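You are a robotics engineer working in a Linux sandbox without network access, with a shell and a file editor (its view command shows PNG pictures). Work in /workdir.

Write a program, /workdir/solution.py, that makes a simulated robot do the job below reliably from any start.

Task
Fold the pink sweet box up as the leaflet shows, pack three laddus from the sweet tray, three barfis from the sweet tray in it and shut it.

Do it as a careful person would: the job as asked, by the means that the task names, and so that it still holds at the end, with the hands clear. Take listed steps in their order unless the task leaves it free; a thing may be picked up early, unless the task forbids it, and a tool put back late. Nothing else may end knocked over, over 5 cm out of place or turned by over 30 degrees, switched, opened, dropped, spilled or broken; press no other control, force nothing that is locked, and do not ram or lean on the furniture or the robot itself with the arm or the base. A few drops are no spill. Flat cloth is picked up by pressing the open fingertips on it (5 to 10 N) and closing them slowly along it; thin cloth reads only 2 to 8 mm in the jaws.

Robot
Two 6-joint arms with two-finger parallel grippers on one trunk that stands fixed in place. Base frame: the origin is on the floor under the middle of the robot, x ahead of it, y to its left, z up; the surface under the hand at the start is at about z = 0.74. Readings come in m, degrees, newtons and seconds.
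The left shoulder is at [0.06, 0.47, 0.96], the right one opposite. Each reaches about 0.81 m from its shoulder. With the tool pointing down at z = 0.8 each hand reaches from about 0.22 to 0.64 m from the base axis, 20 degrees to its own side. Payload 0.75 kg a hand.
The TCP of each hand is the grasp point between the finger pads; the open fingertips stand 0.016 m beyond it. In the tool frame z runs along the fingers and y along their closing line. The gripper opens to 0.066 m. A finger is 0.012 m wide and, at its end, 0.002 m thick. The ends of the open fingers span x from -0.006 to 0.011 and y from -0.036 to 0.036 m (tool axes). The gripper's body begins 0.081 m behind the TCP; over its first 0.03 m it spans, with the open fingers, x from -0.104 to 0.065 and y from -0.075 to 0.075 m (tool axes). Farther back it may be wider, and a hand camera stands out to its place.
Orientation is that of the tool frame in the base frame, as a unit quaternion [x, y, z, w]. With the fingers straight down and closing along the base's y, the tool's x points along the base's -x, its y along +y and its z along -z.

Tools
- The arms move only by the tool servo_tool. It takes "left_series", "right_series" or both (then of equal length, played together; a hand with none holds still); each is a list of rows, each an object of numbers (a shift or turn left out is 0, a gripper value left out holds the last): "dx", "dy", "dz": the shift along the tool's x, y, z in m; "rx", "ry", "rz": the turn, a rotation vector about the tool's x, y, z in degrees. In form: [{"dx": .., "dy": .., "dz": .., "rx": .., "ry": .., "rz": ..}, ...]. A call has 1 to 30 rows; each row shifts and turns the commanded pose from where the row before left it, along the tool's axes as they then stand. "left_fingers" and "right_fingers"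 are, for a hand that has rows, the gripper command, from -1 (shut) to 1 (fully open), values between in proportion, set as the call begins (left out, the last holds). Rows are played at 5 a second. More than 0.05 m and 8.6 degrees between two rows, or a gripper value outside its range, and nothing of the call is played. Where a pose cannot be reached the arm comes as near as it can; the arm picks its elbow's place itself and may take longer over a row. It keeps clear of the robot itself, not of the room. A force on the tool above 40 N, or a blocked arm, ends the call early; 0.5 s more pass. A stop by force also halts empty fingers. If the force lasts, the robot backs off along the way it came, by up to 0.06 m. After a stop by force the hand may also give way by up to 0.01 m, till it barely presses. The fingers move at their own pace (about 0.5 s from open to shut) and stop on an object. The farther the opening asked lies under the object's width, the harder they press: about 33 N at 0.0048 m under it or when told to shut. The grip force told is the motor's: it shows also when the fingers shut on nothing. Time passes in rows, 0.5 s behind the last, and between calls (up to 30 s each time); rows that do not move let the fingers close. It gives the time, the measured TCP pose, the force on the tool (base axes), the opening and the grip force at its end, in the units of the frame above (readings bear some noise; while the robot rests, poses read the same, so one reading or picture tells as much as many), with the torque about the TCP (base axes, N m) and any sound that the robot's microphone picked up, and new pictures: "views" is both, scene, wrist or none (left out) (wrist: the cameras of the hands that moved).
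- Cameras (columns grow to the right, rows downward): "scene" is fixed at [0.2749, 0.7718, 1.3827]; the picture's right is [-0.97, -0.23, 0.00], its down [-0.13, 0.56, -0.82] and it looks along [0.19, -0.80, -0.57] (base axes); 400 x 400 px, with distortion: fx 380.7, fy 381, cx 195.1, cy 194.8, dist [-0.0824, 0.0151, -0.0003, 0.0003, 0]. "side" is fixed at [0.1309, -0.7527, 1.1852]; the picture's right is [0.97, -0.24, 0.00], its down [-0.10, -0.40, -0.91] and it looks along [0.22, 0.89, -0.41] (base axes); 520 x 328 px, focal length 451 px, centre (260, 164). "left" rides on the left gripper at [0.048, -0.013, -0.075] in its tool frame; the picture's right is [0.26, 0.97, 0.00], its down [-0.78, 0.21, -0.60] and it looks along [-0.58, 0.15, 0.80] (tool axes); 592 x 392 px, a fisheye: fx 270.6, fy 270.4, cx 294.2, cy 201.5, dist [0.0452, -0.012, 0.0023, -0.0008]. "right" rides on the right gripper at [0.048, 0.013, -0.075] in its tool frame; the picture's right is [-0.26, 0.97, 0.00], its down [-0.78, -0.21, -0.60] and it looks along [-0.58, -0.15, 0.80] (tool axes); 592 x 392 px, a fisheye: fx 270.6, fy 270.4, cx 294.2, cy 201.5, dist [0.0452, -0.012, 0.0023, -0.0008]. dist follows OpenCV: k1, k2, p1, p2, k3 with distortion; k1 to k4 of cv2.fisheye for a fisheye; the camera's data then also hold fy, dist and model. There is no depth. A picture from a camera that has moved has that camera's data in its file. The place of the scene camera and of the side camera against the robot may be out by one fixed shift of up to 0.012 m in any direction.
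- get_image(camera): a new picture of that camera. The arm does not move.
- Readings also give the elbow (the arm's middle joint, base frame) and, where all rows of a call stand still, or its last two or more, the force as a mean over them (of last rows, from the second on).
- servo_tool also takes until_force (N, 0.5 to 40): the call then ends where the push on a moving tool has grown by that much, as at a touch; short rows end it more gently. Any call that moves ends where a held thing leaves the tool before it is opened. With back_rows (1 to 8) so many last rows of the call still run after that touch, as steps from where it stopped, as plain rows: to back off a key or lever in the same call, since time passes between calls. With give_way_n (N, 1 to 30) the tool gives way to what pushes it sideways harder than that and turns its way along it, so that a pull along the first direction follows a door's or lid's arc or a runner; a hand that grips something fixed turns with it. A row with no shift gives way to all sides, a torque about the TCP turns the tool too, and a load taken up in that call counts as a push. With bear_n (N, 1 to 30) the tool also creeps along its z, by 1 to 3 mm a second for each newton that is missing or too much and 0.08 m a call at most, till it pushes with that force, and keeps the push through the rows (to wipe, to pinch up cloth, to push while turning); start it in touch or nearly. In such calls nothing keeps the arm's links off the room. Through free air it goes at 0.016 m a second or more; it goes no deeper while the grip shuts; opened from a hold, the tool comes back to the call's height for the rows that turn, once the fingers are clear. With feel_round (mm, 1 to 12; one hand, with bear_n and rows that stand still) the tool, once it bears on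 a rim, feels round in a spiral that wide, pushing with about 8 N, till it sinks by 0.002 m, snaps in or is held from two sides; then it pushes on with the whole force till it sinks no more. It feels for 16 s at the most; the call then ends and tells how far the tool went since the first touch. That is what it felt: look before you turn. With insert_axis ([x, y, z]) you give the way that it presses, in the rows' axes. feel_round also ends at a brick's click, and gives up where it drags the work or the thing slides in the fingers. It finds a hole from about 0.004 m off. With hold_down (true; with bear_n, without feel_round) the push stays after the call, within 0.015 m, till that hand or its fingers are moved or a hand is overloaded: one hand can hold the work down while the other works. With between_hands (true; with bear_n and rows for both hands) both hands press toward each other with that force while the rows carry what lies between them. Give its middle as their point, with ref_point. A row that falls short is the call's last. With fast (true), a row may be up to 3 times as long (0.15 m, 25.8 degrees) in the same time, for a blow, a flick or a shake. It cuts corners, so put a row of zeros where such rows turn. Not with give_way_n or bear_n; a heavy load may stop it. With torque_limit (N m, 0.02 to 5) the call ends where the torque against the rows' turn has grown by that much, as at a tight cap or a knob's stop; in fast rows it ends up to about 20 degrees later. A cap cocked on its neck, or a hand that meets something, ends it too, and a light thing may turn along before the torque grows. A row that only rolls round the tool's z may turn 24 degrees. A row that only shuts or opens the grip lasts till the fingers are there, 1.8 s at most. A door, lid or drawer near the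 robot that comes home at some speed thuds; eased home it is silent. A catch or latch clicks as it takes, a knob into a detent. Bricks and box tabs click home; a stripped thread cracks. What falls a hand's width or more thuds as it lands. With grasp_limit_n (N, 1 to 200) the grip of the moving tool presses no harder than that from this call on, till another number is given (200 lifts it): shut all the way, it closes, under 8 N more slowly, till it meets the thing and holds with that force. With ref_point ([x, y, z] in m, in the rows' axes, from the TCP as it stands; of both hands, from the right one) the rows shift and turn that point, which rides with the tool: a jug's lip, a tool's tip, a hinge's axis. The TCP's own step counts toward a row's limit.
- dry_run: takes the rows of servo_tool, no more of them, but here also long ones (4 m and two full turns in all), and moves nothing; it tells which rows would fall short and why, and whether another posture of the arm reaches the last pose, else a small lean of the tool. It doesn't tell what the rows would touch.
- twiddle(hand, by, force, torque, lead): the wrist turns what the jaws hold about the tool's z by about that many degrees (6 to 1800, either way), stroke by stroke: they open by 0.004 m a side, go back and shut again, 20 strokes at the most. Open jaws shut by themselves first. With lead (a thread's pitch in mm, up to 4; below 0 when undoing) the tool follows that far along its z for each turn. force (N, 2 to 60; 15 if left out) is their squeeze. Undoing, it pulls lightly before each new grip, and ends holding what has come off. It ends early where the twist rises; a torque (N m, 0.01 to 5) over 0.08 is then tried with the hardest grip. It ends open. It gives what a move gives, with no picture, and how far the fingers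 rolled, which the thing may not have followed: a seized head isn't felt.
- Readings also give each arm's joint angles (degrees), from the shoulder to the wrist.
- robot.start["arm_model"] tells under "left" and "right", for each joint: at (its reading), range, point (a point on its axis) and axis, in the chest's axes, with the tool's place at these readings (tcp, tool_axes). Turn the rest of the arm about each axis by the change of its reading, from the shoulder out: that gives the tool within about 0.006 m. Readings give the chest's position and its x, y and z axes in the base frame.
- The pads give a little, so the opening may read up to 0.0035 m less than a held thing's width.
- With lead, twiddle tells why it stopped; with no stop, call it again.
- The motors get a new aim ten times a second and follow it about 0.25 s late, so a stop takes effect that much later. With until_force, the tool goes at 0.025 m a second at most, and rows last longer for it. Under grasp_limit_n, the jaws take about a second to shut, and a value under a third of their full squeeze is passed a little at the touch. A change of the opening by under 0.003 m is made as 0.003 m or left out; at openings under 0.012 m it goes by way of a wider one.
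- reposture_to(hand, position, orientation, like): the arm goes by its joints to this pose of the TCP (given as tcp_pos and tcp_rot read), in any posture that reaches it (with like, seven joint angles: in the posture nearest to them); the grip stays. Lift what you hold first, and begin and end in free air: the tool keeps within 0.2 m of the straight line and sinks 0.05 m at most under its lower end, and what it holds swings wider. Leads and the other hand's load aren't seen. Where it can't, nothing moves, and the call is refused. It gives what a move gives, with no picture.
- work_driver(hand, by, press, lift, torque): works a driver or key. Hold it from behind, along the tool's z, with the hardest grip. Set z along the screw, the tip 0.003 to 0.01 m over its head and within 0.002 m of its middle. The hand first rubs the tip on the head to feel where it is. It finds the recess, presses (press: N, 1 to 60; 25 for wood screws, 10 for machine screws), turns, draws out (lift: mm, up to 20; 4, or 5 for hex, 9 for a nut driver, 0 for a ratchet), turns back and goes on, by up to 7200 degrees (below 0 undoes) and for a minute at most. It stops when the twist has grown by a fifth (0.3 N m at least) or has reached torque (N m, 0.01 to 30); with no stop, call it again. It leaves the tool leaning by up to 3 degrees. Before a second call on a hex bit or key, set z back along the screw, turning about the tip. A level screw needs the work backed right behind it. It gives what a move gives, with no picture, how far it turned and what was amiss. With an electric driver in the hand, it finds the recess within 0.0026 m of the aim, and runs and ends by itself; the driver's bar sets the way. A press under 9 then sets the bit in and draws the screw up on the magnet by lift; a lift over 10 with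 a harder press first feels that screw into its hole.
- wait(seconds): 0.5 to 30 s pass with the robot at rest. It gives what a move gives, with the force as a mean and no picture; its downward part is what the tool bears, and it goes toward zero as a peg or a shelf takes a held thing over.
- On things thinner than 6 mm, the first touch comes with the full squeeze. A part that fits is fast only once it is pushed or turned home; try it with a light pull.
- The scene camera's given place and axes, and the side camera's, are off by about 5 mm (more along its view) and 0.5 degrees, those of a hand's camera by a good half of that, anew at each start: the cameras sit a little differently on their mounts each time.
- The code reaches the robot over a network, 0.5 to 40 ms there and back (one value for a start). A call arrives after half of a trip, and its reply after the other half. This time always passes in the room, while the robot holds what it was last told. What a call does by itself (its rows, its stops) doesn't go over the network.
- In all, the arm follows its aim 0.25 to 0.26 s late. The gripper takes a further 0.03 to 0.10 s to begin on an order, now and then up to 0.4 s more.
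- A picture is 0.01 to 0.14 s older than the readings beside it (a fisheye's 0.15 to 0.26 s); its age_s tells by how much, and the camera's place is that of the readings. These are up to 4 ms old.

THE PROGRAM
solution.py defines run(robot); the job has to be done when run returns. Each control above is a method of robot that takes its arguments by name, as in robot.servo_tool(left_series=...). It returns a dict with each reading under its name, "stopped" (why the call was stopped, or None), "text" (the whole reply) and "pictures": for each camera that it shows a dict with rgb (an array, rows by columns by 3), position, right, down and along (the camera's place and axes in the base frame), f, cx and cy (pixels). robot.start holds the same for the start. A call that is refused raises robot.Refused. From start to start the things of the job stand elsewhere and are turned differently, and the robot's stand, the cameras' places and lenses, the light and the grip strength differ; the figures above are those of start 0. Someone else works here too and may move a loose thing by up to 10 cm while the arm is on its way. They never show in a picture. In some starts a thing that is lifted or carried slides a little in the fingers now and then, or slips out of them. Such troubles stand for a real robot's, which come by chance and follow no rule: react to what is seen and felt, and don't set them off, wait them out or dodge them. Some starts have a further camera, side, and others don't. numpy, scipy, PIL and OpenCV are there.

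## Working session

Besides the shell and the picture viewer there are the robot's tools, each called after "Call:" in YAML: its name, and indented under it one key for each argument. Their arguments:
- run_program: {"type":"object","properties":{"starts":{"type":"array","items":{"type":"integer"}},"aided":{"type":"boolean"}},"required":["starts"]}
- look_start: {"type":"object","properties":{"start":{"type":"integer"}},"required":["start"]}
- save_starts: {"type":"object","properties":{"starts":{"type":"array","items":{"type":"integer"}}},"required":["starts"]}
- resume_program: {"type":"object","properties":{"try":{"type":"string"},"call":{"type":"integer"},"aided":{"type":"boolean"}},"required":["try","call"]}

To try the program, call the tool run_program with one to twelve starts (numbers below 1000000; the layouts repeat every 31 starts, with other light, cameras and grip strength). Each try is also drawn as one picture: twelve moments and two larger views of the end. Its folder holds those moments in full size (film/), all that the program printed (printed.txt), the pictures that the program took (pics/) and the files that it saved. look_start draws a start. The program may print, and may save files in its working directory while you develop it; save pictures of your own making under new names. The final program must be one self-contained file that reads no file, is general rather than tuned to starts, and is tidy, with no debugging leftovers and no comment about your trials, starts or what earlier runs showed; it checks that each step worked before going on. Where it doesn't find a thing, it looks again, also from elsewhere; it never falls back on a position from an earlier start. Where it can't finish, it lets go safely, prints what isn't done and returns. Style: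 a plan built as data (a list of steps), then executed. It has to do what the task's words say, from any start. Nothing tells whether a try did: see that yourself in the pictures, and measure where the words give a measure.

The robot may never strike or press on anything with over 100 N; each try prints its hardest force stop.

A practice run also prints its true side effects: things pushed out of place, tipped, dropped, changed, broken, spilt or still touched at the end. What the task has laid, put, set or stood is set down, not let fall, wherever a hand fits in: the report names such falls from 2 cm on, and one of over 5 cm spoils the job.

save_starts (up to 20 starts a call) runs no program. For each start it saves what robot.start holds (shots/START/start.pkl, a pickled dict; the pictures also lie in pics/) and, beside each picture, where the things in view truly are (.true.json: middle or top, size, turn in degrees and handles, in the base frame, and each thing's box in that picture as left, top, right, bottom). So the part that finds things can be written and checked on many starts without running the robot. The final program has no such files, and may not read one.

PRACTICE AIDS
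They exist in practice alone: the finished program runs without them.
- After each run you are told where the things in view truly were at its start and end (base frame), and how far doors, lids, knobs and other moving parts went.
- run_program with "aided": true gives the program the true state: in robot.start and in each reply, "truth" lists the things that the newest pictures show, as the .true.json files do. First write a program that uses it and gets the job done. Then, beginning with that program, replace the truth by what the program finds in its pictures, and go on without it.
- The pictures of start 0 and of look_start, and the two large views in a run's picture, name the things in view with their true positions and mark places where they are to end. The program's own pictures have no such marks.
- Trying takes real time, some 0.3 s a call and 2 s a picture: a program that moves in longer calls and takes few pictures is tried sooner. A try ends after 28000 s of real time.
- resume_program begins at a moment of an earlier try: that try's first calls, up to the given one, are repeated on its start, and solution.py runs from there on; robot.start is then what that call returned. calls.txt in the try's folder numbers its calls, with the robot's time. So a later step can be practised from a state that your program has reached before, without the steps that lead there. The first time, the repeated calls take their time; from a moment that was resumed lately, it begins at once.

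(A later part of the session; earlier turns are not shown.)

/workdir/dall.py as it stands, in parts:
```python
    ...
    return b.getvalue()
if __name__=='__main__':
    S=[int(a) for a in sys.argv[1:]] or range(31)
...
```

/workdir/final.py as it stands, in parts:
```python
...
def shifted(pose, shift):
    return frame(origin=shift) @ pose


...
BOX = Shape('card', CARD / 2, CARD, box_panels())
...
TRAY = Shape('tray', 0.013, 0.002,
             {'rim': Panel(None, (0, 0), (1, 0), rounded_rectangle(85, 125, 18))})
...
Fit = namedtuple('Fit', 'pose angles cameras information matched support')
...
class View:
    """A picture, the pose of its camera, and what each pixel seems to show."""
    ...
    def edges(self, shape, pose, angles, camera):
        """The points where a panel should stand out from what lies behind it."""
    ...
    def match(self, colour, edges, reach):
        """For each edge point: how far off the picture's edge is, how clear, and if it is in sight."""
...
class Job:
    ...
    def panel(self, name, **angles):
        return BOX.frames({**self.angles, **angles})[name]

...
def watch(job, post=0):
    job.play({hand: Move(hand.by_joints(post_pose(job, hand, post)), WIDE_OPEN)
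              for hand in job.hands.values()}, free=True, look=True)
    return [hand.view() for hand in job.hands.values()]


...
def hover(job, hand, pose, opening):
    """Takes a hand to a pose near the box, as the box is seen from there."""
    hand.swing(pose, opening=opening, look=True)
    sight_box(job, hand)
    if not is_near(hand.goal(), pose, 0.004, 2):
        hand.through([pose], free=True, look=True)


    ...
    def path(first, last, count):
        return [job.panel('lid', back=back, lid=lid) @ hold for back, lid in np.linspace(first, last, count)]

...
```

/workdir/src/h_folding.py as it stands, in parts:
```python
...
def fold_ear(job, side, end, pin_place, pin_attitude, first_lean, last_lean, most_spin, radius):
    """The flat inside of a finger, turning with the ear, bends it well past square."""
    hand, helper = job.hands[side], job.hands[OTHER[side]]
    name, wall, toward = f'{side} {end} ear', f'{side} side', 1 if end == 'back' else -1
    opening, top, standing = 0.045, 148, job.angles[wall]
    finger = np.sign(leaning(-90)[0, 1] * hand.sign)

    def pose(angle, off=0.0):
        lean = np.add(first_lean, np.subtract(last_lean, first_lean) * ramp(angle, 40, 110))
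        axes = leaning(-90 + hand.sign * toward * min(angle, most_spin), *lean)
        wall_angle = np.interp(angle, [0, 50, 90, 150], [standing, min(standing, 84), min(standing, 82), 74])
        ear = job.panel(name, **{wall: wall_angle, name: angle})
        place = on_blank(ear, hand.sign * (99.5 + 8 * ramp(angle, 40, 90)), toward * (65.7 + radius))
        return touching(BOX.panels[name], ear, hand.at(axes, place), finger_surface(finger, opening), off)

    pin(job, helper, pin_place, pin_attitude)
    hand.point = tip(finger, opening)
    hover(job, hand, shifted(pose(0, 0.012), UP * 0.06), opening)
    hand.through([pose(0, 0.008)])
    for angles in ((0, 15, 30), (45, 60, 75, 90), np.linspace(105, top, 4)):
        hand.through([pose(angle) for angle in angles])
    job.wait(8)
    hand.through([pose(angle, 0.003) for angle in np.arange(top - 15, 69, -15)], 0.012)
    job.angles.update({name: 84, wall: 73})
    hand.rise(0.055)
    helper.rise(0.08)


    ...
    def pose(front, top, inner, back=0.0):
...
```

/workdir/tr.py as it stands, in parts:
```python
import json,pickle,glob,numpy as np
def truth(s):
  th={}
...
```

```bash
cd /workdir && cut -c1-170 $(./last)/log.txt | head -150
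```

```text
=== 0 find the blank @0
    fit_camera (378,107,-58.0) m243 s0.88
    fit_camera (475,161,118.4) m148 s0.52
    fit_camera (364,116,-56.0) m61 s0.71
    fit_camera (447,174,127.2) m34 s0.44
    fit_camera (466,167,122.8) m33 s0.46
    fit_camera (356,91,-56.0) m211 s0.86
    fit_camera (440,152,126.0) m113 s0.47
    fit_camera (358,64,-140.2) m60 s0.29
    fit_camera (373,112,-58.0) m389 s0.96
    fit_camera (467,174,124.8) m231 s0.62
    fit_camera (360,116,55.2) m73 s0.21
1 4s survey>watch L10 e1.5,0.5,0.3 F2,2,-0 o65.9/0 R10 e1.5,0.5,0.2 F0,1,2 o65.9/0  
2 6s survey>sight_blank>swing L10 e0.2,0.8,-1.1 F-3,0,-2 o65.9/0  
    fit_camera (358,91,-54.8) m190 s0.88
3 10s survey>sight_blank>swing L17 e1.3,-1.1,-0.2 F2,0,-1 o65.9/0  
    fit_camera (378,85,-54.8) m161 s0.88
4 16s survey>sight_blank>swing L24 e-0.5,1.5,3.4 F-3,1,-0 o65.9/0  
    fit_camera (363,96,-58.0) m170 s0.98
5 19s survey>sight_blank>swing L11 e0.8,-1.0,-1.2 F3,2,-1 o65.9/0  
    fit_camera (378,93,-54.8) m177 s0.95
6 24s survey>sight_blank>swing L23 e-0.2,1.3,-0.6 F2,1,-0 o65.9/0  
    fit_camera (381,90,-53.2) m206 s0.85
7 26s survey>sight_blank>go_home>swing L9 e-0.2,-1.3,0.9 F0,-1,-0 o65.9/0  
8 28s survey>sight_blank>swing R7 e-1.6,-1.0,0.6 F2,-4,-2 o65.9/0  
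    fit_camera (374,110,-56.4) m186 s0.88
9 33s survey>sight_blank>swing R18 e-2.2,1.6,2.7 F-1,-0,1 o65.9/0  
    fit_camera (380,111,-55.6) m198 s0.87
10 38s survey>sight_blank>swing R24 e1.3,-0.2,0.9 F1,-0,1 o65.9/0  
    fit_camera (378,106,-56.4) m169 s0.80
11 42s survey>sight_blank>swing R16 e-0.3,-1.5,-1.6 F-2,3,-0 o65.9/0  
    fit_camera (384,112,-56.4) m201 s0.85
12 45s survey>sight_blank>swing R14 e0.6,-0.2,1.7 F3,-5,-1 o65.9/0  
    fit_camera (378,107,-55.6) m170 s0.85
13 50s survey>sight_blank>go_home>swing R22 e-1.5,2.4,1.2 F-0,3,-1 o65.9/0  
    cal left [-1.16  0.01  0.18  4.42 -0.05  0.26] [ 0.2 -2.4 -1.2] [-0.02  0.13  0.09]
    cal right [ 0.69  0.17 -0.   -2.27 -0.31  3.13] [ 5.7 -1.1  1.7] [0.13 0.08 0.03]
    cal box (384,109,-58.1) err 2.7,3.7,-0.1 misfit 0.42 10
14 52s check>inspect>watch L3 e0.6,-0.7,3.4 F0,1,-0 o65.9/0 R3 e-0.5,0.6,-0.4 F-1,3,-0 o65.9/0  
   fit_box (383,109,-57.9) err 2.4,3.6,0.1 m412 s0.80 0.1s
=== 1 put the tray aside @14
15 54s put_tray_aside>find_tray>tray_views>swing R9 e2.1,0.9,-0.4 F1,-4,-1 o65.9/0  
    fit_tray (389,-185,92.5) moved 0.3,-0.7,0.5 err 2.3,0.8,-0.5 m106 s0.77
16 56s put_tray_aside>shift_tray>swing R8 e-0.3,2.6,0.6 F0,1,0 o34.0/0  
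    shift_tray (389,-185,92.8) moved -0.4,0.3,0.4 err 1.9,1.1,-0.2 m51 s0.98
17 58s put_tray_aside>shift_tray R8 e-0.4,0.2,1.2 F0,1,1 o34.0/0  
18 60s put_tray_aside>shift_tray>grip R4 e0.2,0.3,0.8 F-0,-2,8 o2.6/33  
19 61s put_tray_aside>shift_tray R2 e-1.8,0.9,1.0 F0,3,-2 o2.6/33  
20 62s put_tray_aside>shift_tray>let_go R2 e-0.1,0.8,1.2 F-0,1,-2 o25.5/0  
21 63s put_tray_aside>shift_tray>let_go R4 e0.7,-0.1,-0.8 F-1,-0,-2 o25.5/0  
22 65s tray_is_aside>find_tray>tray_views>swing R8 e-0.1,-1.6,-0.6 F1,-3,-1 o65.5/0  
    fit_tray (388,-186,91.2) moved 1.9,0.2,0.4 err 1.9,0.2,-0.8 m84 s0.68
23 68s tray_is_aside>go_home>swing R9 e-0.5,-0.2,-0.3 F-1,4,-0 o65.5/0  
=== 2 lay the blank ready @23
24 70s bring>slide_blank>hover>swing L9 e1.3,1.4,-0.4 F-1,-1,0 o0.0/26  
    sight_box (383,110,-58.0) moved -0.4,1.6,-0.1 err 2.0,5.2,0.0 m87 s0.92
25 72s bring>slide_blank L8 e0.9,0.8,1.6 F-2,-1,6 o0.0/26 [382,105,742,-58] 
26 73s bring>slide_blank L3 e0.9,0.9,1.4 F1,2,15 o0.0/26  
27 77s bring>slide_blank>hover>swing R14 e0.2,1.4,2.4 F0,-4,-0 o0.0/24  
    sight_box (383,108,-57.9) moved -0.3,-2.2,0.1 err 0.8,3.1,0.1 m99 s0.91
28 79s bring>slide_blank R8 e-2.7,0.6,2.1 F-1,0,1 o0.0/24  
29 80s bring>slide_blank R3 e-2.4,0.6,1.3 F-1,0,13 o0.0/24 [382,105,741,-58] 
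30 85s bring>slide_blank L22 e-1.3,5.5,1.5 F-8,1,15 o0.0/26 R22 e2.8,1.2,2.1 F2,4,9 o0.0/24 [353,91,742,-84] 
31 86s bring>slide_blank L2 e-2.5,4.3,2.1 F1,2,-0 o0.0/26 R2 e-1.8,0.4,4.2 F1,-0,-0 o0.0/24 [353,90,742,-85] 
32 87s bring>slide_blank L4 e-1.5,0.3,-2.9 F-0,-0,-2 o0.0/26 R4 e1.1,-0.1,-2.7 F-1,-0,-2 o0.0/25  
33 90s bring>inspect>watch L11 e-0.1,-1.6,0.3 F1,3,0 o65.9/0 R11 e0.1,-0.9,-0.5 F-2,2,0 o65.9/0  
   fit_box (355,94,-84.7) err 1.9,3.8,0.3 m490 s0.89 0.1s
34 92s bring>slide_blank>hover>swing L9 e1.1,0.5,0.4 F-2,-2,0 o0.0/26  
    sight_box (355,95,-84.9) moved 0.1,1.0,-0.2 err 2.0,4.8,0.1 m80 s0.82
35 95s bring>slide_blank L8 e-1.7,0.6,1.9 F-2,-2,6 o0.0/25  
36 96s bring>slide_blank L3 e-1.1,1.5,1.5 F1,1,14 o0.0/25 [354,90,742,-85] 
37 99s bring>slide_blank>hover>swing R12 e-2.4,1.6,1.1 F3,-2,0 o0.0/24  
    sight_box (356,93,-84.7) moved 0.5,-2.0,0.2 err 1.6,2.8,0.3 m112 s0.89
38 101s bring>slide_blank R8 e-0.9,-0.9,1.9 F0,-1,3 o0.0/25  
39 102s bring>slide_blank R3 e-0.9,-0.9,1.6 F-2,1,16 o0.0/25 [354,90,741,-85] 
40 103s bring>slide_blank L4 e-1.4,3.3,1.7 F-6,-1,15 o0.0/25 R4 e2.5,2.0,1.8 F-1,6,7 o0.0/25 [347,93,741,-89] 
41 104s bring>slide_blank L2 e-0.3,4.1,2.0 F1,0,-2 o0.0/26 R2 e-1.0,2.2,4.6 F1,-1,0 o0.0/25 [346,93,742,-89] 
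42 106s bring>slide_blank L4 e-1.8,1.2,-1.9 F0,-0,-2 o0.0/26 R4 e1.6,0.7,-2.2 F0,-1,-2 o0.0/25  
43 109s bring>inspect>watch L12 e-0.1,-0.7,-2.2 F1,3,-1 o65.9/0 R12 e1.5,-0.8,-1.3 F-2,2,-0 o65.5/0  
   fit_box (348,97,-89.1) err 1.9,3.6,-0.1 m509 s0.90 0.1s
44 111s survey>sight_blank>swing L8 e-1.9,0.3,-0.7 F-2,-1,-1 o65.9/0  
    fit_camera (350,97,-89.1) m186 s0.86
45 115s survey>sight_blank>swing L18 e0.5,0.8,-1.5 F1,0,1 o65.9/0  
    fit_camera (350,99,-89.1) m204 s0.84
46 120s survey>sight_blank>swing L24 e-1.5,0.1,3.0 F-2,-2,0 o65.9/0  
    fit_camera (348,96,-88.3) m174 s0.92
47 123s survey>sight_blank>swing L11 e0.2,-0.1,-0.7 F2,2,-1 o65.9/0  
    fit_camera (348,97,-89.1) m169 s0.83
48 128s survey>sight_blank>swing L23 e0.9,1.2,0.4 F0,2,0 o65.9/0  
    fit_camera (348,99,-89.1) m176 s0.84
49 131s survey>sight_blank>go_home>swing L8 e0.7,-0.7,-0.2 F0,-1,-1 o65.9/0  
50 133s survey>sight_blank>swing R8 e1.3,0.1,-0.5 F4,-3,-2 o65.5/0  
    fit_camera (348,97,-89.1) m181 s0.85
51 137s survey>sight_blank>swing R18 e-2.3,0.8,1.0 F4,-4,-1 o65.5/0  
    fit_camera (348,95,-89.1) m201 s0.92
52 143s survey>sight_blank>swing R24 e-0.0,0.5,-0.9 F-0,1,2 o65.5/0  
    fit_camera (348,97,-89.1) m155 s0.87
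53 146s survey>sight_blank>swing R16 e1.0,0.4,-0.5 F-4,2,1 o65.5/0  
    fit_camera (348,96,-88.3) m196 s0.87
54 150s survey>sight_blank>swing R16 e0.7,0.9,2.0 F1,0,-0 o65.5/0  
    fit_camera (350,97,-89.1) m171 s0.91
55 156s survey>sight_blank>go_home>swing R24 e-1.0,-1.2,-0.2 F-1,2,-0 o65.5/0  
    cal left [-1.11 -0.07  0.22  4.33 -0.01  0.24] [-0.1 -2.9 -0.9] [-0.07  0.13  0.1 ]
    cal right [ 0.73  0.22 -0.04 -2.29 -0.32  3.1 ] [ 5.8 -1.2  1.2] [ 0.09  0.03 -0.  ]
    cal box (348,96,-89.0) err 2.5,3.3,0.0 misfit 0.50 20
56 157s check>inspect>watch L3 e1.0,1.7,4.5 F-1,-0,1 o65.9/0 R3 e-0.7,-0.4,-0.4 F-3,3,0 o65.5/0  
   fit_box (348,96,-88.9) err 2.4,3.4,0.1 m513 s0.91 0.1s
=== 3 fold up the left side @56
57 160s fold_side>pin>hover>swing R8 e0.6,-0.6,1.1 F3,-2,1 o0.0/23  
    sight_box (348,96,-89.1) moved -0.8,-0.2,-0.1 err 1.6,3.2,-0.1 m93 s0.96
58 162s fold_side>pin R7 e1.0,1.5,1.5 F3,-2,1 o0.0/23 [346,93,741,-89] 
59 163s fold_side>pin R3 e0.6,1.7,1.1 F-4,2,17 o0.0/24  
60 165s fold_side>hover>swing L8 e-1.0,0.1,-2.3 F-2,-1,0 o40.0/0  
    sight_box (347,97,-89.3) moved -0.4,1.1,-0.2 err 1.2,4.3,-0.3 m105 s0.92
61 166s fold_side>lift_edge L3 e-0.7,-0.6,-0.6 F-0,1,1 o40.0/0  
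62 169s fold_side>lift_edge L11 e2.4,1.0,2.6 F-14,-3,12 o41.8/6  
63 172s fold_side>lift_edge L15 e-2.6,-0.5,-2.4 F-12,-1,2 o41.4/5  sL34 
64 174s fold_side>lift_edge L5 e-0.7,0.2,0.1 F1,2,-1 o40.0/0  sL11 
65 176s fold_side L7 e0.4,-0.2,1.4 F-1,-2,9 o40.0/1  
66 177s fold_side L2 e-6.9,-0.1,1.5 F-8,-7,14 o40.7/3  
67 180s fold_side L13 e-3.3,1.2,-0.3 F-6,-3,2 o40.3/2  sL77 
68 183s fold_side L11 e-3.2,1.0,0.8 F-7,-3,7 o40.3/1  sL136 beL-2 feL-2 
69 195s fold_side>wait [346,92,741,-89] sL139 beL-9 feL-9 
70 197s fold_side L6 e0.1,-0.5,-0.2 F2,2,-1 o40.0/0  sL82 beL-1 feL-1 
71 198s fold_side>rise L3 e-0.4,-1.3,-1.3 F-0,0,-2 o40.0/0  
72 199s fold_side>rise R2 e-0.4,3.6,4.0 F1,-0,-1 o0.0/24 [346,92,742,-89] 
73 200s fold_side>rise R4 e1.8,1.0,-1.5 F1,-1,-1 o0.0/23  
74 203s check>inspect>watch L8 e0.7,-2.2,-0.8 F1,1,-1 o65.9/0 R8 e-0.5,-0.4,-0.0 F-2,3,-1 o65.9/0  
   fit_box (348,97,-89.1) err 2.5,4.8,-0.1 m555 s0.82 sL 81/82.3 1.0s
=== 4 fold up the right side @74
75 206s fold_side>pin>hover>swing L8 e-0.3,1.4,-0.5 F-2,-2,0 o0.0/26  
    sight_box (349,95,-89.3) moved 0.4,-1.7,-0.1 err 2.9,3.1,-0.3 m69 s0.88
76 208s fold_side>pin L7 e0.2,0.8,2.4 F-1,-2,4 o0.0/26 [347,92,741,-89] sL78 
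77 209s fold_side>pin L3 e0.6,0.9,1.9 F-1,0,19 o0.0/26 [347,91,741,-89] 
78 211s fold_side>hover>swing R8 e0.3,1.8,1.3 F2,-2,1 o40.0/0  
    sight_box (349,94,-88.7) moved -0.2,-1.4,0.6 err 1.7,2.7,0.3 m91 s0.92
79 212s fold_side>lift_edge R3 e0.1,-1.3,0.5 F1,-0,1 o40.0/0  
80 215s fold_side>lift_edge R11 e-1.2,0.8,1.7 F15,-2,9 o41.8/7 [347,92,741,-89] 
81 219s fold_side>lift_edge R15 e2.6,0.7,-3.2 F14,-4,5 o41.8/6  sR35 
82 220s fold_side>lift_edge R5 e0.9,1.7,-1.1 F-3,3,-3 o40.0/0  sR12 
83 222s fold_side R6 e-0.6,-0.6,1.2 F-1,1,2 o40.0/0  
84 223s fold_side R3 e2.4,2.3,0.8 F4,-2,1 o40.0/0  
85 226s fold_side R13 e2.3,2.3,1.5 F8,-2,2 o40.3/2  sR81 
86 229s fold_side R11 e5.2,0.9,-1.5 F11,-5,7 o40.7/3 [347,93,741,-89] sR138 beR-5 feR-5 
87 242s fold_side>wait [348,93,741,-88] beR-9 feR-9 
88 243s fold_side R6 e0.8,-0.4,-1.8 F-2,3,-1 o40.0/0  sR82 beR-1 feR-1 
89 244s fold_side>rise R3 e0.7,-0.6,-2.2 F2,0,-2 o40.0/0  
90 245s fold_side>rise L2 e0.3,0.9,2.9 F-1,0,-1 o0.0/26 [348,93,742,-88] 
91 247s fold_side>rise L5 e-1.1,-0.2,-0.6 F-0,1,-2 o0.0/25  
92 249s check>inspect>watch L7 e-0.9,-1.3,-0.3 F1,3,-0 o65.5/0 R7 e0.4,0.5,-1.4 F-2,3,-1 o65.9/0  
```

```bash
cd /workdir && ./stub "tries=1"
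```

```text
(no output)
```

Call:
resume_program:
  try: "051_start0"
  call: 92
  aided: true

```text
start 0: the program ran to its end; ended at 409 s after 69 calls; force stops 0; side effects: none; picture: runs/052_start0/film.png
truly, at the start (base frame, m): pink sweet box middle [0.381, 0.105, 0.741], turned -58.0 degrees; laddu middle [0.314, -0.228, 0.76], turned -97.0 degrees; pink sweet box inside top [0.383, 0.106, 0.743], turned -58.0 degrees; laddu middle [0.464, -0.22, 0.76], turned -177.0 degrees; laddu middle [0.389, -0.224, 0.76], turned -137.0 degrees; barfi middle [0.46, -0.144, 0.754], turned 89.0 degrees; barfi middle [0.385, -0.148, 0.754], turned 94.0 degrees; barfi middle [0.31, -0.152, 0.754], turned 99.0 degrees; sweet tray middle [0.387, -0.186, 0.747], turned 93.0 degrees; pink sweet box front wall middle [0.304, 0.056, 0.741], turned to -0.0 degrees (shut 90.0, open 0.0); pink sweet box wall top middle [0.282, 0.043, 0.741], turned to -0.0 degrees (shut 90.0, open 0.0); pink sweet box inner wall middle [0.26, 0.029, 0.741], turned to 0.0 degrees (shut 90.0, open 0.0); pink sweet box left front ear middle [0.241, 0.152, 0.741], turned to -0.0 degrees (shut 90.0, open 0.0); pink sweet box left side middle [0.321, 0.202, 0.741], turned to 0.0 degrees (shut 90.0, open 0.0); pink sweet box right front ear middle [0.362, -0.041, 0.741], turned to -0.0 degrees (shut 90.0, open 0.0); pink sweet box right side middle [0.442, 0.008, 0.741], turned to 0.0 degrees (shut 90.0, open 0.0)
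truly, at the end (base frame, m): pink sweet box middle [0.347, 0.094, 0.742], turned -94.0 degrees; laddu middle [0.312, -0.226, 0.76], turned -98.0 degrees; pink sweet box inside top [0.349, 0.094, 0.743], turned -94.0 degrees; laddu middle [0.462, -0.222, 0.76], turned -179.0 degrees; laddu middle [0.387, -0.224, 0.76], turned -138.0 degrees; barfi middle [0.46, -0.146, 0.754], turned 88.0 degrees; barfi middle [0.385, -0.148, 0.754], turned 93.0 degrees; barfi middle [0.31, -0.15, 0.754], turned 98.0 degrees; pink sweet box left front ear middle [0.284, 0.171, 0.773], turned to 84.4 degrees (shut 90.0, open 0.0); pink sweet box left side middle [0.355, 0.193, 0.763], turned to 69.6 degrees (shut 90.0, open 0.0); pink sweet box right side middle [0.34, 0.0, 0.764], turned to 82.5 degrees (shut 90.0, open 0.0); pink sweet box left back ear middle [0.42, 0.164, 0.771], turned to 85.9 degrees (shut 90.0, open 0.0); pink sweet box right front ear middle [0.273, 0.033, 0.768], turned to 82.2 degrees (shut 90.0, open 0.0); pink sweet box right back ear middle [0.413, 0.018, 0.767], turned to 76.1 degrees (shut 90.0, open 0.0); sweet tray middle [0.386, -0.186, 0.747], turned 92.0 degrees; pink sweet box front wall middle [0.256, 0.101, 0.742], turned to 0.1 degrees (shut 90.0, open 0.0)
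truly, parts that move: pink sweet box front wall turns from 90 (shut) to 0 (open) degrees: -0 at the start, -0 to 0.2 on the way, 0.1 at the end; pink sweet box wall top turns from 90 (shut) to 0 (open) degrees: -0 at the start, -0 to -0 on the way, -0 at the end; pink sweet box inner wall turns from 90 (shut) to 0 (open) degrees: 0 at the start, 0 to 0 on the way, 0 at the end; pink sweet box left front ear turns from 90 (shut) to 0 (open) degrees: -0 at the start, -8.7 to 142.9 on the way, 84.4 at the end; pink sweet box left side turns from 90 (shut) to 0 (open) degrees: 0 at the start, 0 to 138.6 on the way, 69.6 at the end; pink sweet box right front ear turns from 90 (shut) to 0 (open) degrees: -0 at the start, -9 to 142 on the way, 82.2 at the end; pink sweet box right side turns from 90 (shut) to 0 (open) degrees: 0 at the start, 0 to 138.7 on the way, 82.5 at the end; pink sweet box left back ear turns from 90 (shut) to 0 (open) degrees: 0 at the start, -8.7 to 145.2 on the way, 85.9 at the end
Could not square the left side: it does not look right afterwards.
Not done: square the left side; square the right side; crease the front wall; fold up the front wall and roll it in; lock the front wall; fold up the back wall; fold the lid's flaps; pack laddu number 1; pack laddu number 2; pack laddu number 3; pack barfi number 1; pack barfi number 2; pack barfi number 3; shut the box; put the tray back
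```

```bash
cd /workdir && grep "===\|!!\|fit_box\|sight_box\|{\|find \|fit \|tray (\|Error\|File" $(./last)/log.txt | cut -c1-170 | head -150
```

```text
=== 5 fold in the right front ear @92
    sight_box (348,98,-88.5) moved -0.7,0.8,-0.1 err 0.2,4.6,-0.5 m80 s0.93
    sight_box (350,97,-88.1) moved 2.0,-0.6,0.4 err 1.2,5.0,-0.1 m106 s0.76
   fit_box (351,95,-88.5) err 1.6,3.4,-0.5 m626 s0.84 feR 82/82.5 sR 72/75.5 1.3s
=== 6 fold in the right back ear @106
    sight_box (349,95,-88.6) moved -1.1,-0.2,-0.1 err 0.5,3.2,-0.6 m141 s0.88
    sight_box (352,94,-88.7) moved 2.7,-1.3,-0.1 err 0.2,4.9,-0.7 m104 s0.77
   fit_box (353,92,-88.1) err 1.1,3.0,-0.1 m637 s0.87 beR 80/76.3 sR 69/72.5 1.4s
=== 7 fold in the left front ear @120
    sight_box (354,93,-88.2) moved 0.7,1.4,-0.1 err 1.9,4.4,-0.2 m163 s0.89
   fit_box (343,102,-89.7) err 2.0,4.4,0.3 m622 s0.82 0.1s
    sight_box (343,100,-89.8) moved 0.5,-2.1,-0.1 err 2.5,2.2,0.2 m118 s0.85
    sight_box (342,101,-89.8) moved -1.8,1.0,0.0 err 0.7,3.2,0.2 m133 s0.72
   fit_box (343,102,-89.8) err 0.9,3.7,0.2 m675 s0.85 feL 86/84.5 sL 72/74.4 1.5s
=== 8 fold in the left back ear @141
    sight_box (344,102,-89.7) moved 1.4,-0.1,0.1 err 2.3,3.6,0.3 m142 s0.84
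    sight_box (344,103,-89.7) moved -0.8,1.5,-0.0 err 0.5,3.2,0.3 m102 s0.72
   fit_box (347,101,-94.0) err 0.3,2.5,0.0 m678 s0.88 beL 85/85.9 sL 59/60.2 1.4s
=== 9 square the left side @155
    sight_box (347,101,-94.5) moved -0.7,0.1,-0.5 err -0.5,2.6,-0.5 m84 s0.91
   fit_box (347,97,-94.2) err -0.2,2.8,-0.2 m694 s0.90 sL 68/69.6 1.1s
END 161 409s cpu 9 {'fr': 0, 'top': 0, 'in': 0, 'feL': 84, 'sL': 70, 'feR': 82, 'sR': 82, 'beL': 86, 'wL': 0, 'bk': 0, 'lid': 0, 'beR': 76, 'tk': 0, 'wR': 0}
```

```bash
cd /workdir && sed -n '/=== 5/,/=== 6/p;/=== 8/,$p' $(./last)/log.txt | grep -v "sight_box\|fit_box" | cut -c1-170; grep -n "def ear(" -A24 ops.py
```

```text
=== 5 fold in the right front ear @92
93 251s fold_ear>pin>hover>swing L9 e0.6,0.7,1.1 F-2,-2,-0 o0.0/23  
94 253s fold_ear>pin L7 e0.6,0.2,2.5 F-2,-1,3 o0.0/22 [348,92,742,-88] 
95 254s fold_ear>pin L3 e0.6,0.3,1.6 F3,-0,18 o0.0/22 [349,92,741,-88] 
96 256s fold_ear>hover>swing R8 e0.3,-1.5,0.7 F2,-1,-1 o44.8/0  
97 258s fold_ear R6 e-0.0,-0.2,0.3 F3,-1,1 o44.8/0  
98 260s fold_ear R7 e2.8,2.3,-0.3 F4,-2,0 o45.1/1  feR31 
99 263s fold_ear R11 e1.1,-1.0,-3.8 F-3,2,-2 o44.8/1  feR89 
100 264s fold_ear R4 e-0.8,-3.8,-0.9 F2,-2,0 o44.8/1  feR142 sR77 
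101 273s fold_ear>wait  feR140 
102 275s fold_ear R7 e-0.4,0.4,1.5 F2,-1,1 o44.8/0  feR82 sR76 
103 276s fold_ear>rise R3 e0.8,0.4,-2.3 F-0,-0,-2 o44.8/0  
104 277s fold_ear>rise L2 e1.1,0.8,2.6 F0,-1,1 o0.0/23  
105 278s fold_ear>rise L4 e-0.3,0.8,-0.9 F0,0,-2 o0.0/22 [349,92,742,-88] 
106 282s check>inspect>watch L14 e-0.7,-0.3,-0.0 F1,2,-1 o65.5/0 R14 e-0.8,1.0,0.8 F-1,3,0 o65.9/0  
=== 6 fold in the right back ear @106
=== 8 fold in the left back ear @141
142 368s fold_ear>pin>hover>swing R12 e-0.6,0.7,1.3 F2,-1,0 o0.0/24  
143 370s fold_ear>pin R7 e-1.0,1.0,2.0 F5,-2,3 o0.0/24 [343,100,741,-90] 
144 371s fold_ear>pin R3 e-1.0,1.1,1.6 F-6,3,15 o0.0/24  
145 373s fold_ear>hover>swing L9 e2.3,1.4,1.3 F-1,-3,0 o44.8/0  
146 375s fold_ear L6 e3.7,-0.0,1.3 F1,1,1 o44.8/0 [347,97,741,-94] sL51 
147 377s fold_ear L7 e-2.0,3.5,-1.3 F2,3,-3 o45.1/1  beL12 sL74 
148 379s fold_ear L9 e-1.2,3.1,-0.1 F1,4,-2 o45.1/1  beL108 sL69 
149 381s fold_ear L4 e0.9,1.9,1.3 F2,3,-1 o44.8/0  beL145 sL61 
150 389s fold_ear>wait  
151 391s fold_ear L5 e1.6,1.6,2.3 F-0,-1,1 o44.8/0  beL87 
152 392s fold_ear>rise L3 e0.3,-0.3,-0.6 F1,-0,-2 o44.8/0  
153 393s fold_ear>rise R2 e0.2,2.6,2.8 F0,-0,-1 o0.0/24 [347,98,742,-94] 
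154 394s fold_ear>rise R4 e0.9,1.2,-2.6 F-0,-0,-2 o0.0/24  
155 397s check>inspect>watch L12 e0.3,-0.7,-1.6 F1,2,-0 o65.9/0 R12 e-0.6,-0.9,-1.1 F-1,2,-0 o65.9/0  
=== 9 square the left side @155
156 401s square_side>take_wall>hover>swing L9 e0.4,2.3,0.9 F-1,-2,0 o37.7/0  
157 403s square_side>take_wall L9 e-1.1,0.7,1.3 F-2,-2,0 o37.7/0 [347,96,742,-94] 
158 405s square_side>take_wall>grip L3 e2.6,2.1,3.7 F-2,-2,7 o1.9/32 [347,96,741,-95] sL90 
159 406s square_side>let_go L2 e2.2,2.4,2.9 F1,-1,1 o24.8/0 [347,96,742,-95] sL73 
160 407s square_side>let_go L3 e-0.6,-0.4,0.3 F0,0,-2 o24.8/0 [347,94,742,-94] sL70 
161 409s check>inspect>watch L9 e0.5,-1.3,-0.2 F-0,4,-1 o65.9/0 R9 e0.7,-1.3,-0.4 F-1,2,-1 o65.9/0  
END 161 409s cpu 9 {'fr': 0, 'top': 0, 'in': 0, 'feL': 84, 'sL': 70, 'feR': 82, 'sR': 82, 'beL': 86, 'wL': 0, 'bk': 0, 'lid': 0, 'beR': 76, 'tk': 0, 'wR': 0}
74:def ear(g,H,name,spin,lean0,lean1,follow=80,top=148,r=38,z=8,hold=8,w=.045):
75-    sx=-1 if name[-1]=='L' else 1; sy=-1 if name[0]=='f' else 1; turn=sx*sy
76-    sd=np.sign(axes(g,spin)[:,1]@g.B[:3,0]*sx); tp=H.point=tip(sd,w)
77-    side='side'+name[-1]; s0=g.ang[side]; P=finger_points(w,(sd,))
78-    def pose(a,off=0):
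79-        k=np.interp(a,[40,110],[0,1]); Rl=axes(g,spin+turn*min(a,follow),*(np.array(lean0)*(1-k)+np.array(lean1)*k))
80-        s=np.interp(a,[0,50,90,150],[s0,min(s0,84),min(s0,82),74])
81-        return touch(g,name,{side:s,name:a},(sx*(91.5+z+np.interp(a,[40,90],[0,8])),sy*(65.7+r)),Rl,tp,P,off=off)
82-    g.swing(H,up(pose(0,.012),.06),tag='ear over',f=w)
83-    g.play(H,dense(H,[pose(0,.008)]),tag='ear down')
84-    for A in((0,15,30),(45,60,75,90),np.linspace(105,top,4)):
85-        g.play(H,dense(H,[pose(a) for a in A]),tag=name); g.expect(**{name:A[-1]})
86-    if hold: g.wait(hold)
87-    g.play(H,dense(H,[pose(a,.003) for a in np.arange(top-15,69,-15)],.012),tag='back'); g.expect(**{name:85})
88-    rise(g,H,.055)
89-def carry(g,spots,goal,F=12,lag=.35):
90-    """two fingertips press on the blank and take it to the pose `goal`; spots: {hand:(xy, lean)}"""
91-    ax=lambda H,p,t:radial(H.h,p,t)
92-    for H,(xy,t) in spots.items():
93-        Rl=ax(H,BP(g,*xy,0),t); tp=H.point=corner(Rl,0,0)
94-        g.swing(H,at(Rl,BP(g,*xy,70),tp),f=0,tag='pin over')
95-        g.go(H,at(Rl,BP(g,*xy,3.3),tp),tag='pin near',step=0.01)
96-    g.both({H:([H.goal()]*3,None,-UP*F) for H in spots},'press')
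97-    B0=g.B; Bs=line(B0,goal,.006,1.5); mv={}
98-    for H,(xy,t) in spots.items():
```

View /workdir/runs/052_start0/film.png

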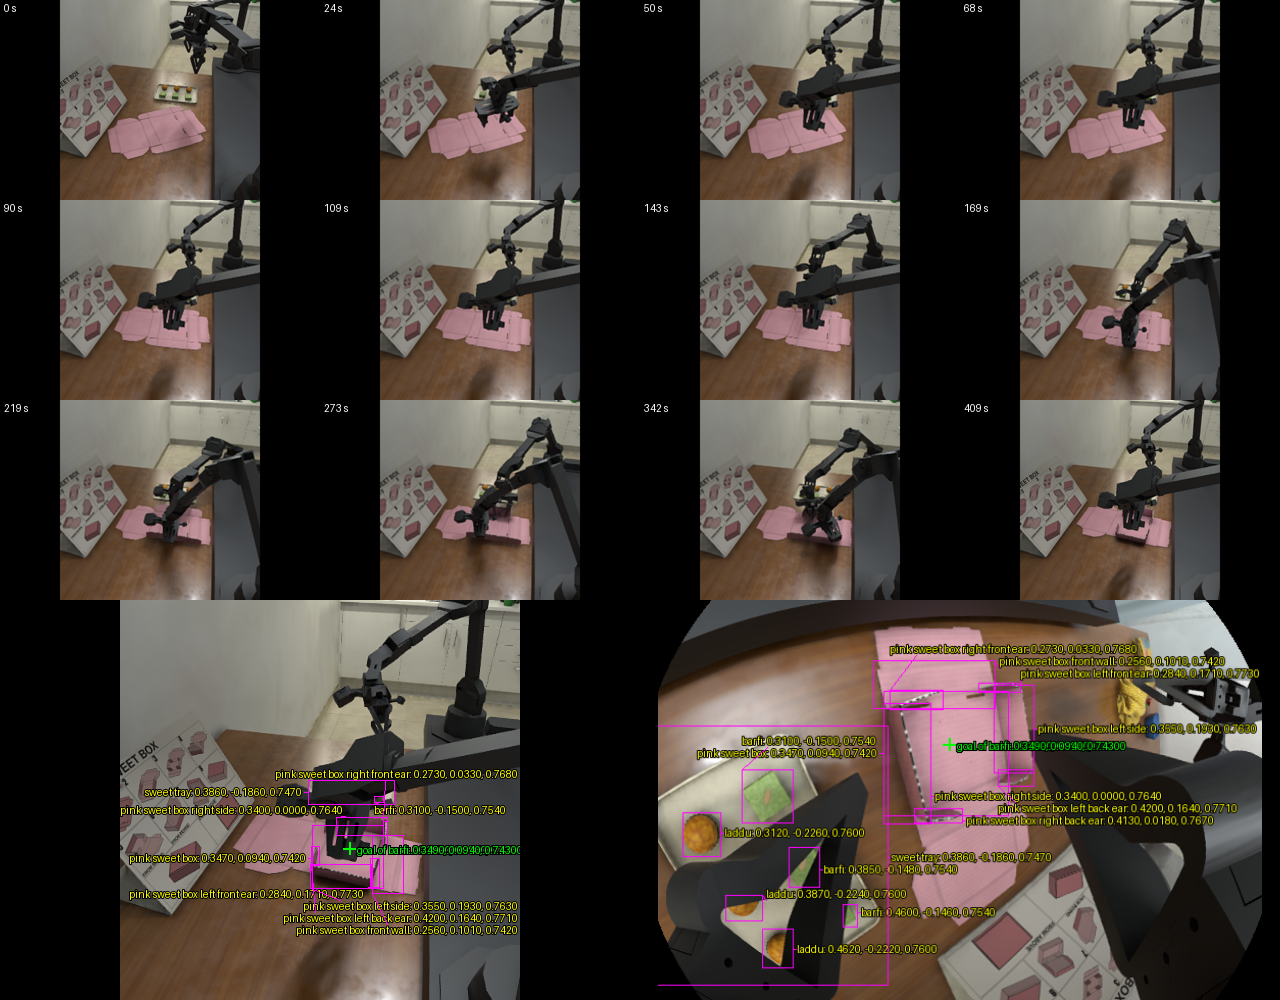

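```bash
cd /workdir && python - <<'P'
s=open('src/h_folding.py').read()
s=s.replace("""    hover(job, hand, shifted(pose(0, 0.012), UP * 0.06), opening)
""","""    hover(job, hand, shifted(pose(0, 0.010), job.panel(wall)[:3, 0] * hand.sign * 0.06), opening)
""")
open('src/h_folding.py','w').write(s)
P
cat > sm <<'P'
#!/bin/bash
# summary of a run's log
d=${1:-$(/workdir/last)}; [ -d "$d" ] || d=$(ls -d /workdir/runs/$1* | head -1)
grep "===\|!!\|fit_box\|{\|Error\|File\|cal \|REFUSED" $d/log.txt | cut -c1-${2:-150}
P
cat > st <<'P'
#!/bin/bash
# st run from to : the calls of these steps
d=$(ls -d /workdir/runs/$1* | head -1)
awk -v a=$2 -v b=${3:-$2} '/^=== /{on=($2>=a&&$2<=b)} on' $d/log.txt | sed 's/ o0.0\/2[0-9]//g; s/check>inspect>watch.*o6[0-9.]*\/0/watch/' | cut -c1-${4:-170}
P
chmod +x sm st; ./stub "tries=1"
```

```text
(no output)
```

Call:
resume_program:
  try: "052_start0"
  call: 141
  aided: true

```text
start 0: the program ran to its end; ended at 487 s after 54 calls; force stops 0; side effects: none; picture: runs/053_start0/film.png
truly, at the start (base frame, m): pink sweet box middle [0.381, 0.105, 0.741], turned -58.0 degrees; laddu middle [0.314, -0.228, 0.76], turned -97.0 degrees; pink sweet box inside top [0.383, 0.106, 0.743], turned -58.0 degrees; laddu middle [0.464, -0.22, 0.76], turned -177.0 degrees; laddu middle [0.389, -0.224, 0.76], turned -137.0 degrees; barfi middle [0.46, -0.144, 0.754], turned 89.0 degrees; barfi middle [0.385, -0.148, 0.754], turned 94.0 degrees; barfi middle [0.31, -0.152, 0.754], turned 99.0 degrees; sweet tray middle [0.387, -0.186, 0.747], turned 93.0 degrees; pink sweet box front wall middle [0.304, 0.056, 0.741], turned to -0.0 degrees (shut 90.0, open 0.0); pink sweet box wall top middle [0.282, 0.043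, 0.741], turned to -0.0 degrees (shut 90.0, open 0.0); pink sweet box inner wall middle [0.26, 0.029, 0.741], turned to 0.0 degrees (shut 90.0, open 0.0); pink sweet box left front ear middle [0.241, 0.152, 0.741], turned to -0.0 degrees (shut 90.0, open 0.0); pink sweet box left side middle [0.321, 0.202, 0.741], turned to 0.0 degrees (shut 90.0, open 0.0); pink sweet box right front ear middle [0.362, -0.041, 0.741], turned to -0.0 degrees (shut 90.0, open 0.0); pink sweet box right side middle [0.442, 0.008, 0.741], turned to 0.0 degrees (shut 90.0, open 0.0)
truly, at the end (base frame, m): pink sweet box middle [0.348, 0.127, 0.742], turned -23.0 degrees; laddu middle [0.312, -0.226, 0.76], turned -98.0 degrees; pink sweet box inside top [0.348, 0.129, 0.743], turned -23.0 degrees; laddu middle [0.462, -0.222, 0.76], turned -179.0 degrees; laddu middle [0.387, -0.224, 0.76], turned -138.0 degrees; barfi middle [0.46, -0.146, 0.754], turned 88.0 degrees; barfi middle [0.385, -0.148, 0.754], turned 93.0 degrees; barfi middle [0.31, -0.15, 0.754], turned 98.0 degrees; pink sweet box left back ear middle [0.311, 0.219, 0.767], turned to 81.1 degrees (shut 90.0, open 0.0); pink sweet box left side middle [0.261, 0.165, 0.764], turned to 82.4 degrees (shut 90.0, open 0.0); pink sweet box inner wall middle [0.292, -0.002, 0.76], turned to 0.0 degrees (shut 90.0, open 0.0); pink sweet box left lid wing middle [0.324, 0.335, 0.742], turned to 0.2 degrees (shut 90.0, open 0.0); pink sweet box back wall middle [0.384, 0.212, 0.742], turned to 0.0 degrees (shut 90.0, open 0.0); pink sweet box wall top middle [0.302, 0.021, 0.754], turned to 0.1 degrees (shut 90.0, open 0.0); pink sweet box right front ear middle [0.381, 0.036, 0.767], turned to 78.9 degrees (shut 90.0, open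 0.0); pink sweet box lid middle [0.418, 0.291, 0.741], turned to -0.0 degrees (shut 90.0, open 0.0)
truly, parts that move: pink sweet box front wall turns from 90 (shut) to 0 (open) degrees: -0 at the start, -0 to 30.7 on the way, 14.4 at the end; pink sweet box wall top turns from 90 (shut) to 0 (open) degrees: -0 at the start, -0 to 0.1 on the way, 0.1 at the end; pink sweet box inner wall turns from 90 (shut) to 0 (open) degrees: 0 at the start, 0 to 0 on the way, 0 at the end; pink sweet box left front ear turns from 90 (shut) to 0 (open) degrees: -0 at the start, -1 to 142.9 on the way, 84 at the end; pink sweet box left side turns from 90 (shut) to 0 (open) degrees: 0 at the start, 0 to 90.5 on the way, 82.4 at the end; pink sweet box right front ear turns from 90 (shut) to 0 (open) degrees: -0 at the start, -0.9 to 142 on the way, 78.9 at the end; pink sweet box right side turns from 90 (shut) to 0 (open) degrees: 0 at the start, 0 to 89.5 on the way, 82.8 at the end; pink sweet box left back ear turns from 90 (shut) to 0 (open) degrees: -1 at the start, -1 to 137.8 on the way, 81.1 at the end
Could not fold up the front wall and roll it in: the box is not where it was.
Not done: fold up the front wall and roll it in; lock the front wall; fold up the back wall; fold the lid's flaps; pack laddu number 1; pack laddu number 2; pack laddu number 3; pack barfi number 1; pack barfi number 2; pack barfi number 3; shut the box; put the tray back
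```

```bash
cd /workdir && ./sm
```

```text
=== 8 fold in the left back ear @141
   fit_box (343,103,-89.8) err 0.4,2.8,0.2 m684 s0.88 beL 83/81.3 sL 71/72.4 1.8s
=== 9 square the left side @155
   fit_box (344,103,-90.2) err 1.6,3.3,-0.2 m688 s0.84 sL 81/82.7 1.3s
=== 10 square the right side @161
   fit_box (344,108,-90.5) err 1.1,3.9,0.5 m716 s0.82 sR 82/82.9 1.4s
=== 11 crease the front wall @167
   fit_box (337,123,-20.3) err 0.8,4.2,-0.3 m530 s0.90 0.1s
   fit_box (344,129,-23.3) err 0.0,4.1,-0.3 m510 s0.87 fr 14/? 1.4s
=== 12 fold up the front wall and roll it in @183
!! TROUBLE the box is not where it was roll_front>hover>sight_box
   fit_box (348,131,-23.2) err 0.2,4.2,-0.2 m503 s0.85 0.1s
   fit_box (348,131,-23.2) err 0.3,4.4,-0.2 m513 s0.88 fr 18/? in -10/0.0 1.6s
END 195 487s cpu 10 {'fr': 14, 'top': 0, 'in': 0, 'feL': 84, 'sL': 82, 'feR': 79, 'sR': 83, 'beL': 81, 'wL': 0, 'bk': 0, 'lid': 0, 'beR': 76, 'tk': 0,
```

```bash
cd /workdir && ./st 053 11 12; cat > vd.py <<'P'
"""vision dumps: load(run) -> list of dicts; show(d) draws the fit"""
import pickle,glob,sys,os
import final as F
from final import *
np.set_printoptions(suppress=True,precision=1,linewidth=200)
def load(run):
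    out=[]
    for d in sorted(glob.glob('/workdir/runs/%s*'%run)):
        if not os.path.exists(d+'/vision.pkl'): continue
        f=open(d+'/vision.pkl','rb')
        while True:
            try: x=pickle.load(f); x['run']=os.path.basename(d); out.append(x)
            except EOFError: break
    return out
def pic(l,d):
    f='/workdir/runs/%s/pics/%s'%(d['run'],os.path.basename(l['file']))
    return dict(l,rgb=cv2.imread(f)[...,::-1].copy())
def views(d): return [View(pic(l,d),p) for l,p in d['views']]
def draw(v,shape,pose,angles,cam=None,scale=1.6):
    cam=v.pose if cam is None else cam
    im=cv2.resize(v.lens['rgb'][...,::-1],None,fx=scale,fy=scale,interpolation=cv2.INTER_CUBIC); e=v.edges(shape,pose,angles,cam); o,c,s=v.match(shape.colour,e,3)
    for p,oo,cc,ss,ol in zip(e.pixel,o,c,s,e.outline):
        col=(128,128,128) if not ss else (0,255,0) if cc>.3 and abs(oo)<2.5 else (0,0,255) if ol else (255,128,0)
        cv2.circle(im,tuple(np.int32((p+.5)*scale-.5)),1,col,-1)
    return cv2.rotate(im,cv2.ROTATE_180)
def show(ds,cols=2,scale=1.2,prior=False):
    ims=[]
    for d in ds:
        fit=Fit(*d['fit'])
        for v,c in zip(views(d),fit.cameras):
            sh=TRAY if d.get('shape')=='tray' else BOX
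            im=draw(v,sh,d['pose'],d['angles'],None,scale) if prior else draw(v,sh,fit.pose,fit.angles,c,scale)
            cv2.putText(im,'%s %d %s m%d s%.2f'%(d['run'],d['n'],d['tag'][:30],fit.matched,fit.support),(3,14),0,.5,(0,255,255),1); ims.append(im)
    while len(ims)%cols: ims.append(ims[0]*0)
    cv2.imwrite('/workdir/v/m.png',np.vstack([np.hstack(ims[i:i+cols]) for i in range(0,len(ims),cols)]))
if __name__=='__main__':
    D=load(sys.argv[1]); show([[d for d in D if d['n']==int(n) and 'fit' in d][-1] for n in sys.argv[2:]])
P
ls $(./last)/pics | tail -8
```

```text
=== 11 crease the front wall @167
168 426s bring>shift_box>take_wall>hover>swing L12 e-1.2,0.8,3.3 F-4,-2,1 o37.7/0  
    sight_box (344,108,-90.5) moved 0.3,0.3,0.0 err 1.4,4.1,0.5 m200 s0.92
169 428s bring>shift_box>take_wall L8 e-0.5,0.3,-3.1 F4,3,-2 o37.7/0  
170 430s bring>shift_box>take_wall>grip L3 e-0.1,0.8,-2.9 F3,4,0 o1.9/33 [343,105,742,-91] sR89 
171 436s bring>shift_box L29 e-0.1,0.8,-2.7 F3,4,-2 o1.9/33 [336,119,742,-20] 
172 437s bring>shift_box>let_go L2 e1.1,0.5,-1.7 F3,-2,-2 o30.0/0  sR83 
173 438s bring>shift_box>let_go L3 e1.1,1.3,-1.8 F0,-1,-2 o30.0/0  
174 442s bring>inspect>watch L15 e0.6,-0.0,-1.1 F3,1,-1 o65.9/0 R15 e-0.2,-0.9,3.1 F1,-0,-0 o65.9/0  
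   fit_box (337,123,-20.3) err 0.8,4.2,-0.3 m530 s0.90 0.1s
175 445s crease_front>hover>swing R11 e-1.5,1.3,-2.6 F-2,-6,-1 o34.8/0  
    sight_box (338,123,-20.5) moved 0.7,-0.4,-0.2 err 1.5,3.9,-0.5 m96 s0.66
176 446s crease_front R5 e-0.8,1.4,0.5 F-0,2,1 o34.8/0  
177 448s crease_front>grip R3 e-0.6,0.9,-0.8 F-1,-1,5 o1.9/33 [336,122,742,-20] 
178 451s crease_front>tip_over R11 e-0.8,1.4,-0.1 F-0,5,3 o1.9/33 [334,113,776,-20,t30] feR80 fr30 
179 459s crease_front>tip_over>wait [334,113,777,-21,t31] 
180 462s crease_front>tip_over R11 e1.3,0.7,-0.5 F-1,-6,0 o1.9/33 [344,125,742,-23] feR79 fr15 
181 463s crease_front>let_go R2 e0.9,-0.2,-1.2 F-1,-2,0 o24.8/0  
182 464s crease_front>let_go R3 e0.7,-0.4,-5.8 F1,0,-2 o24.8/0  
183 467s watch  
   fit_box (344,129,-23.3) err 0.0,4.1,-0.3 m510 s0.87 fr 14/? 1.4s
=== 12 fold up the front wall and roll it in @183
184 470s roll_front>pin>hover>swing L8 e0.7,0.3,-0.8 F-4,-1,2  
    sight_box (344,130,-23.4) moved -0.2,1.3,-0.2 err -0.2,5.3,-0.4 m83 s0.91
185 472s roll_front>pin L7 e1.2,-1.5,1.9 F-3,1,5 [344,125,741,-23] 
186 474s roll_front>pin L3 e1.6,-1.5,1.2 F-1,0,23  
187 476s roll_front>hover>swing R11 e1.3,-0.7,-1.9 F-1,-3,1 o53.6/0  
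    sight_box (343,127,-23.4) moved -0.9,-3.3,0.0 err -1.0,2.0,-0.4 m13 s0.33
!! TROUBLE the box is not where it was roll_front>hover>sight_box
188 477s stand_back L2 e2.5,-0.4,1.9 F-1,-1,-2 [345,125,742,-23] 
189 478s stand_back>let_go L2 e4.5,-6.7,8.3 F-1,-1,3 o24.8/0 [347,126,741,-23] 
190 480s stand_back>let_go L3 e1.6,-0.3,-1.4 F2,-0,-1 o25.2/0 [348,127,742,-23] 
191 480s stand_back R2 e-0.2,-0.6,-2.3 F0,1,1 o53.6/0  
192 482s stand_back>let_go R2 e-0.6,-1.2,-2.2 F-1,0,0 o63.6/0  
193 483s stand_back>let_go R3 e0.7,-0.5,-1.2 F1,0,-1 o63.6/0  
194 485s inspect>watch L11 e1.1,-0.7,1.0 F2,1,-0 o65.9/0 R11 e-0.5,-0.0,-0.0 F2,2,-0 o63.6/0  
   fit_box (348,131,-23.2) err 0.2,4.2,-0.2 m503 s0.85 0.1s
195 487s watch  
   fit_box (348,131,-23.2) err 0.3,4.4,-0.2 m513 s0.88 fr 18/? in -10/0.0 1.6s
END 195 487s cpu 10 {'fr': 14, 'top': 0, 'in': 0, 'feL': 84, 'sL': 82, 'feR': 79, 'sR': 83, 'beL': 81, 'wL': 0, 'bk': 0, 'lid': 0, 'beR': 76, 'tk': 0, 'wR': 0}
237_left.json
237_left.png
237_right.json
237_right.png
239_left.json
239_left.png
239_right.json
239_right.png
```

```bash
cd /workdir && ls runs/051_start0/pics | grep png | tr '\n' ' ' | cut -c1-700; echo; ls runs/053_start0/pics | grep png | tr '\n' ' '; echo; tail -3 runs/053_start0/calls.txt; cat runs/053_start0/pics/239_left.json | head -c 600; du -sh runs/051_start0 runs/053_start0; df -h . | tail -1
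```

```text
000_left.png 000_right.png 000_scene.png 000_side.png 001_left.png 001_right.png 002_left.png 004_left.png 005_left.png 007_left.png 008_left.png 011_right.png 012_right.png 014_right.png 016_right.png 017_right.png 021_left.png 021_right.png 022_right.png 023_right.png 031_right.png 034_left.png 038_right.png 046_left.png 046_right.png 048_left.png 052_right.png 059_left.png 059_right.png 061_left.png 062_left.png 064_left.png 065_left.png 067_left.png 070_right.png 071_right.png 072_right.png 074_right.png 075_right.png 078_left.png 078_right.png 079_right.png 083_left.png 100_left.png 100_right.png 101_left.png 105_right.png 121_left.png 121_right.png 

179_left.png 179_right.png 181_right.png 184_left.png 195_left.png 195_right.png 196_left.png 201_left.png 201_right.png 203_left.png 208_left.png 208_right.png 209_left.png 216_left.png 216_right.png 217_right.png 226_left.png 226_right.png 227_left.png 230_right.png 237_left.png 237_right.png 239_left.png 239_right.png 
193 482.7 s servo_tool
194 485.4 s servo_tool
195 486.7 s servo_tool
{"position": [0.2853, 0.2958, 1.0455], "right": [-0.3159, 0.7298, -0.6064], "down": [0.8544, 0.4966, 0.1526], "along": [0.4125, -0.4699, -0.7803], "f": 270.6, "cx": 294.2, "cy": 201.5, "fy": 270.4, "dist": [0.0452, -0.012, 0.0023, -0.0008], "model": "fisheye", "age_s": 0.215}19M	runs/051_start0
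11M	runs/053_start0
/dev/vda        252G  1.9G   80G   3% /
```

```bash
cd /workdir && python - <<'P'
s=open('vd.py').read()
s=s.replace("""    f='/workdir/runs/%s/pics/%s'%(d['run'],os.path.basename(l['file']))
""","""    if d['run'] not in IDX: IDX[d['run']]=[(f[:-4]+'png',np.r_[j['position'],j['along'],j.get('age_s',0)]) for f in sorted(glob.glob('/workdir/runs/%s/pics/*.json'%d['run'])) if 'true' not in f for j in [json.load(open(f))]]
    k=np.r_[l['position'],l['along'],l.get('age_s',0)]; f=min(IDX[d['run']],key=lambda e:np.abs(e[1]-k).sum())[0]; l['path']=f
""").replace("import pickle,","IDX={}\nimport json,pickle,")
open('vd.py','w').write(s)
P
python vd.py 053 187 175 184 168
```

```text
(no output)
```

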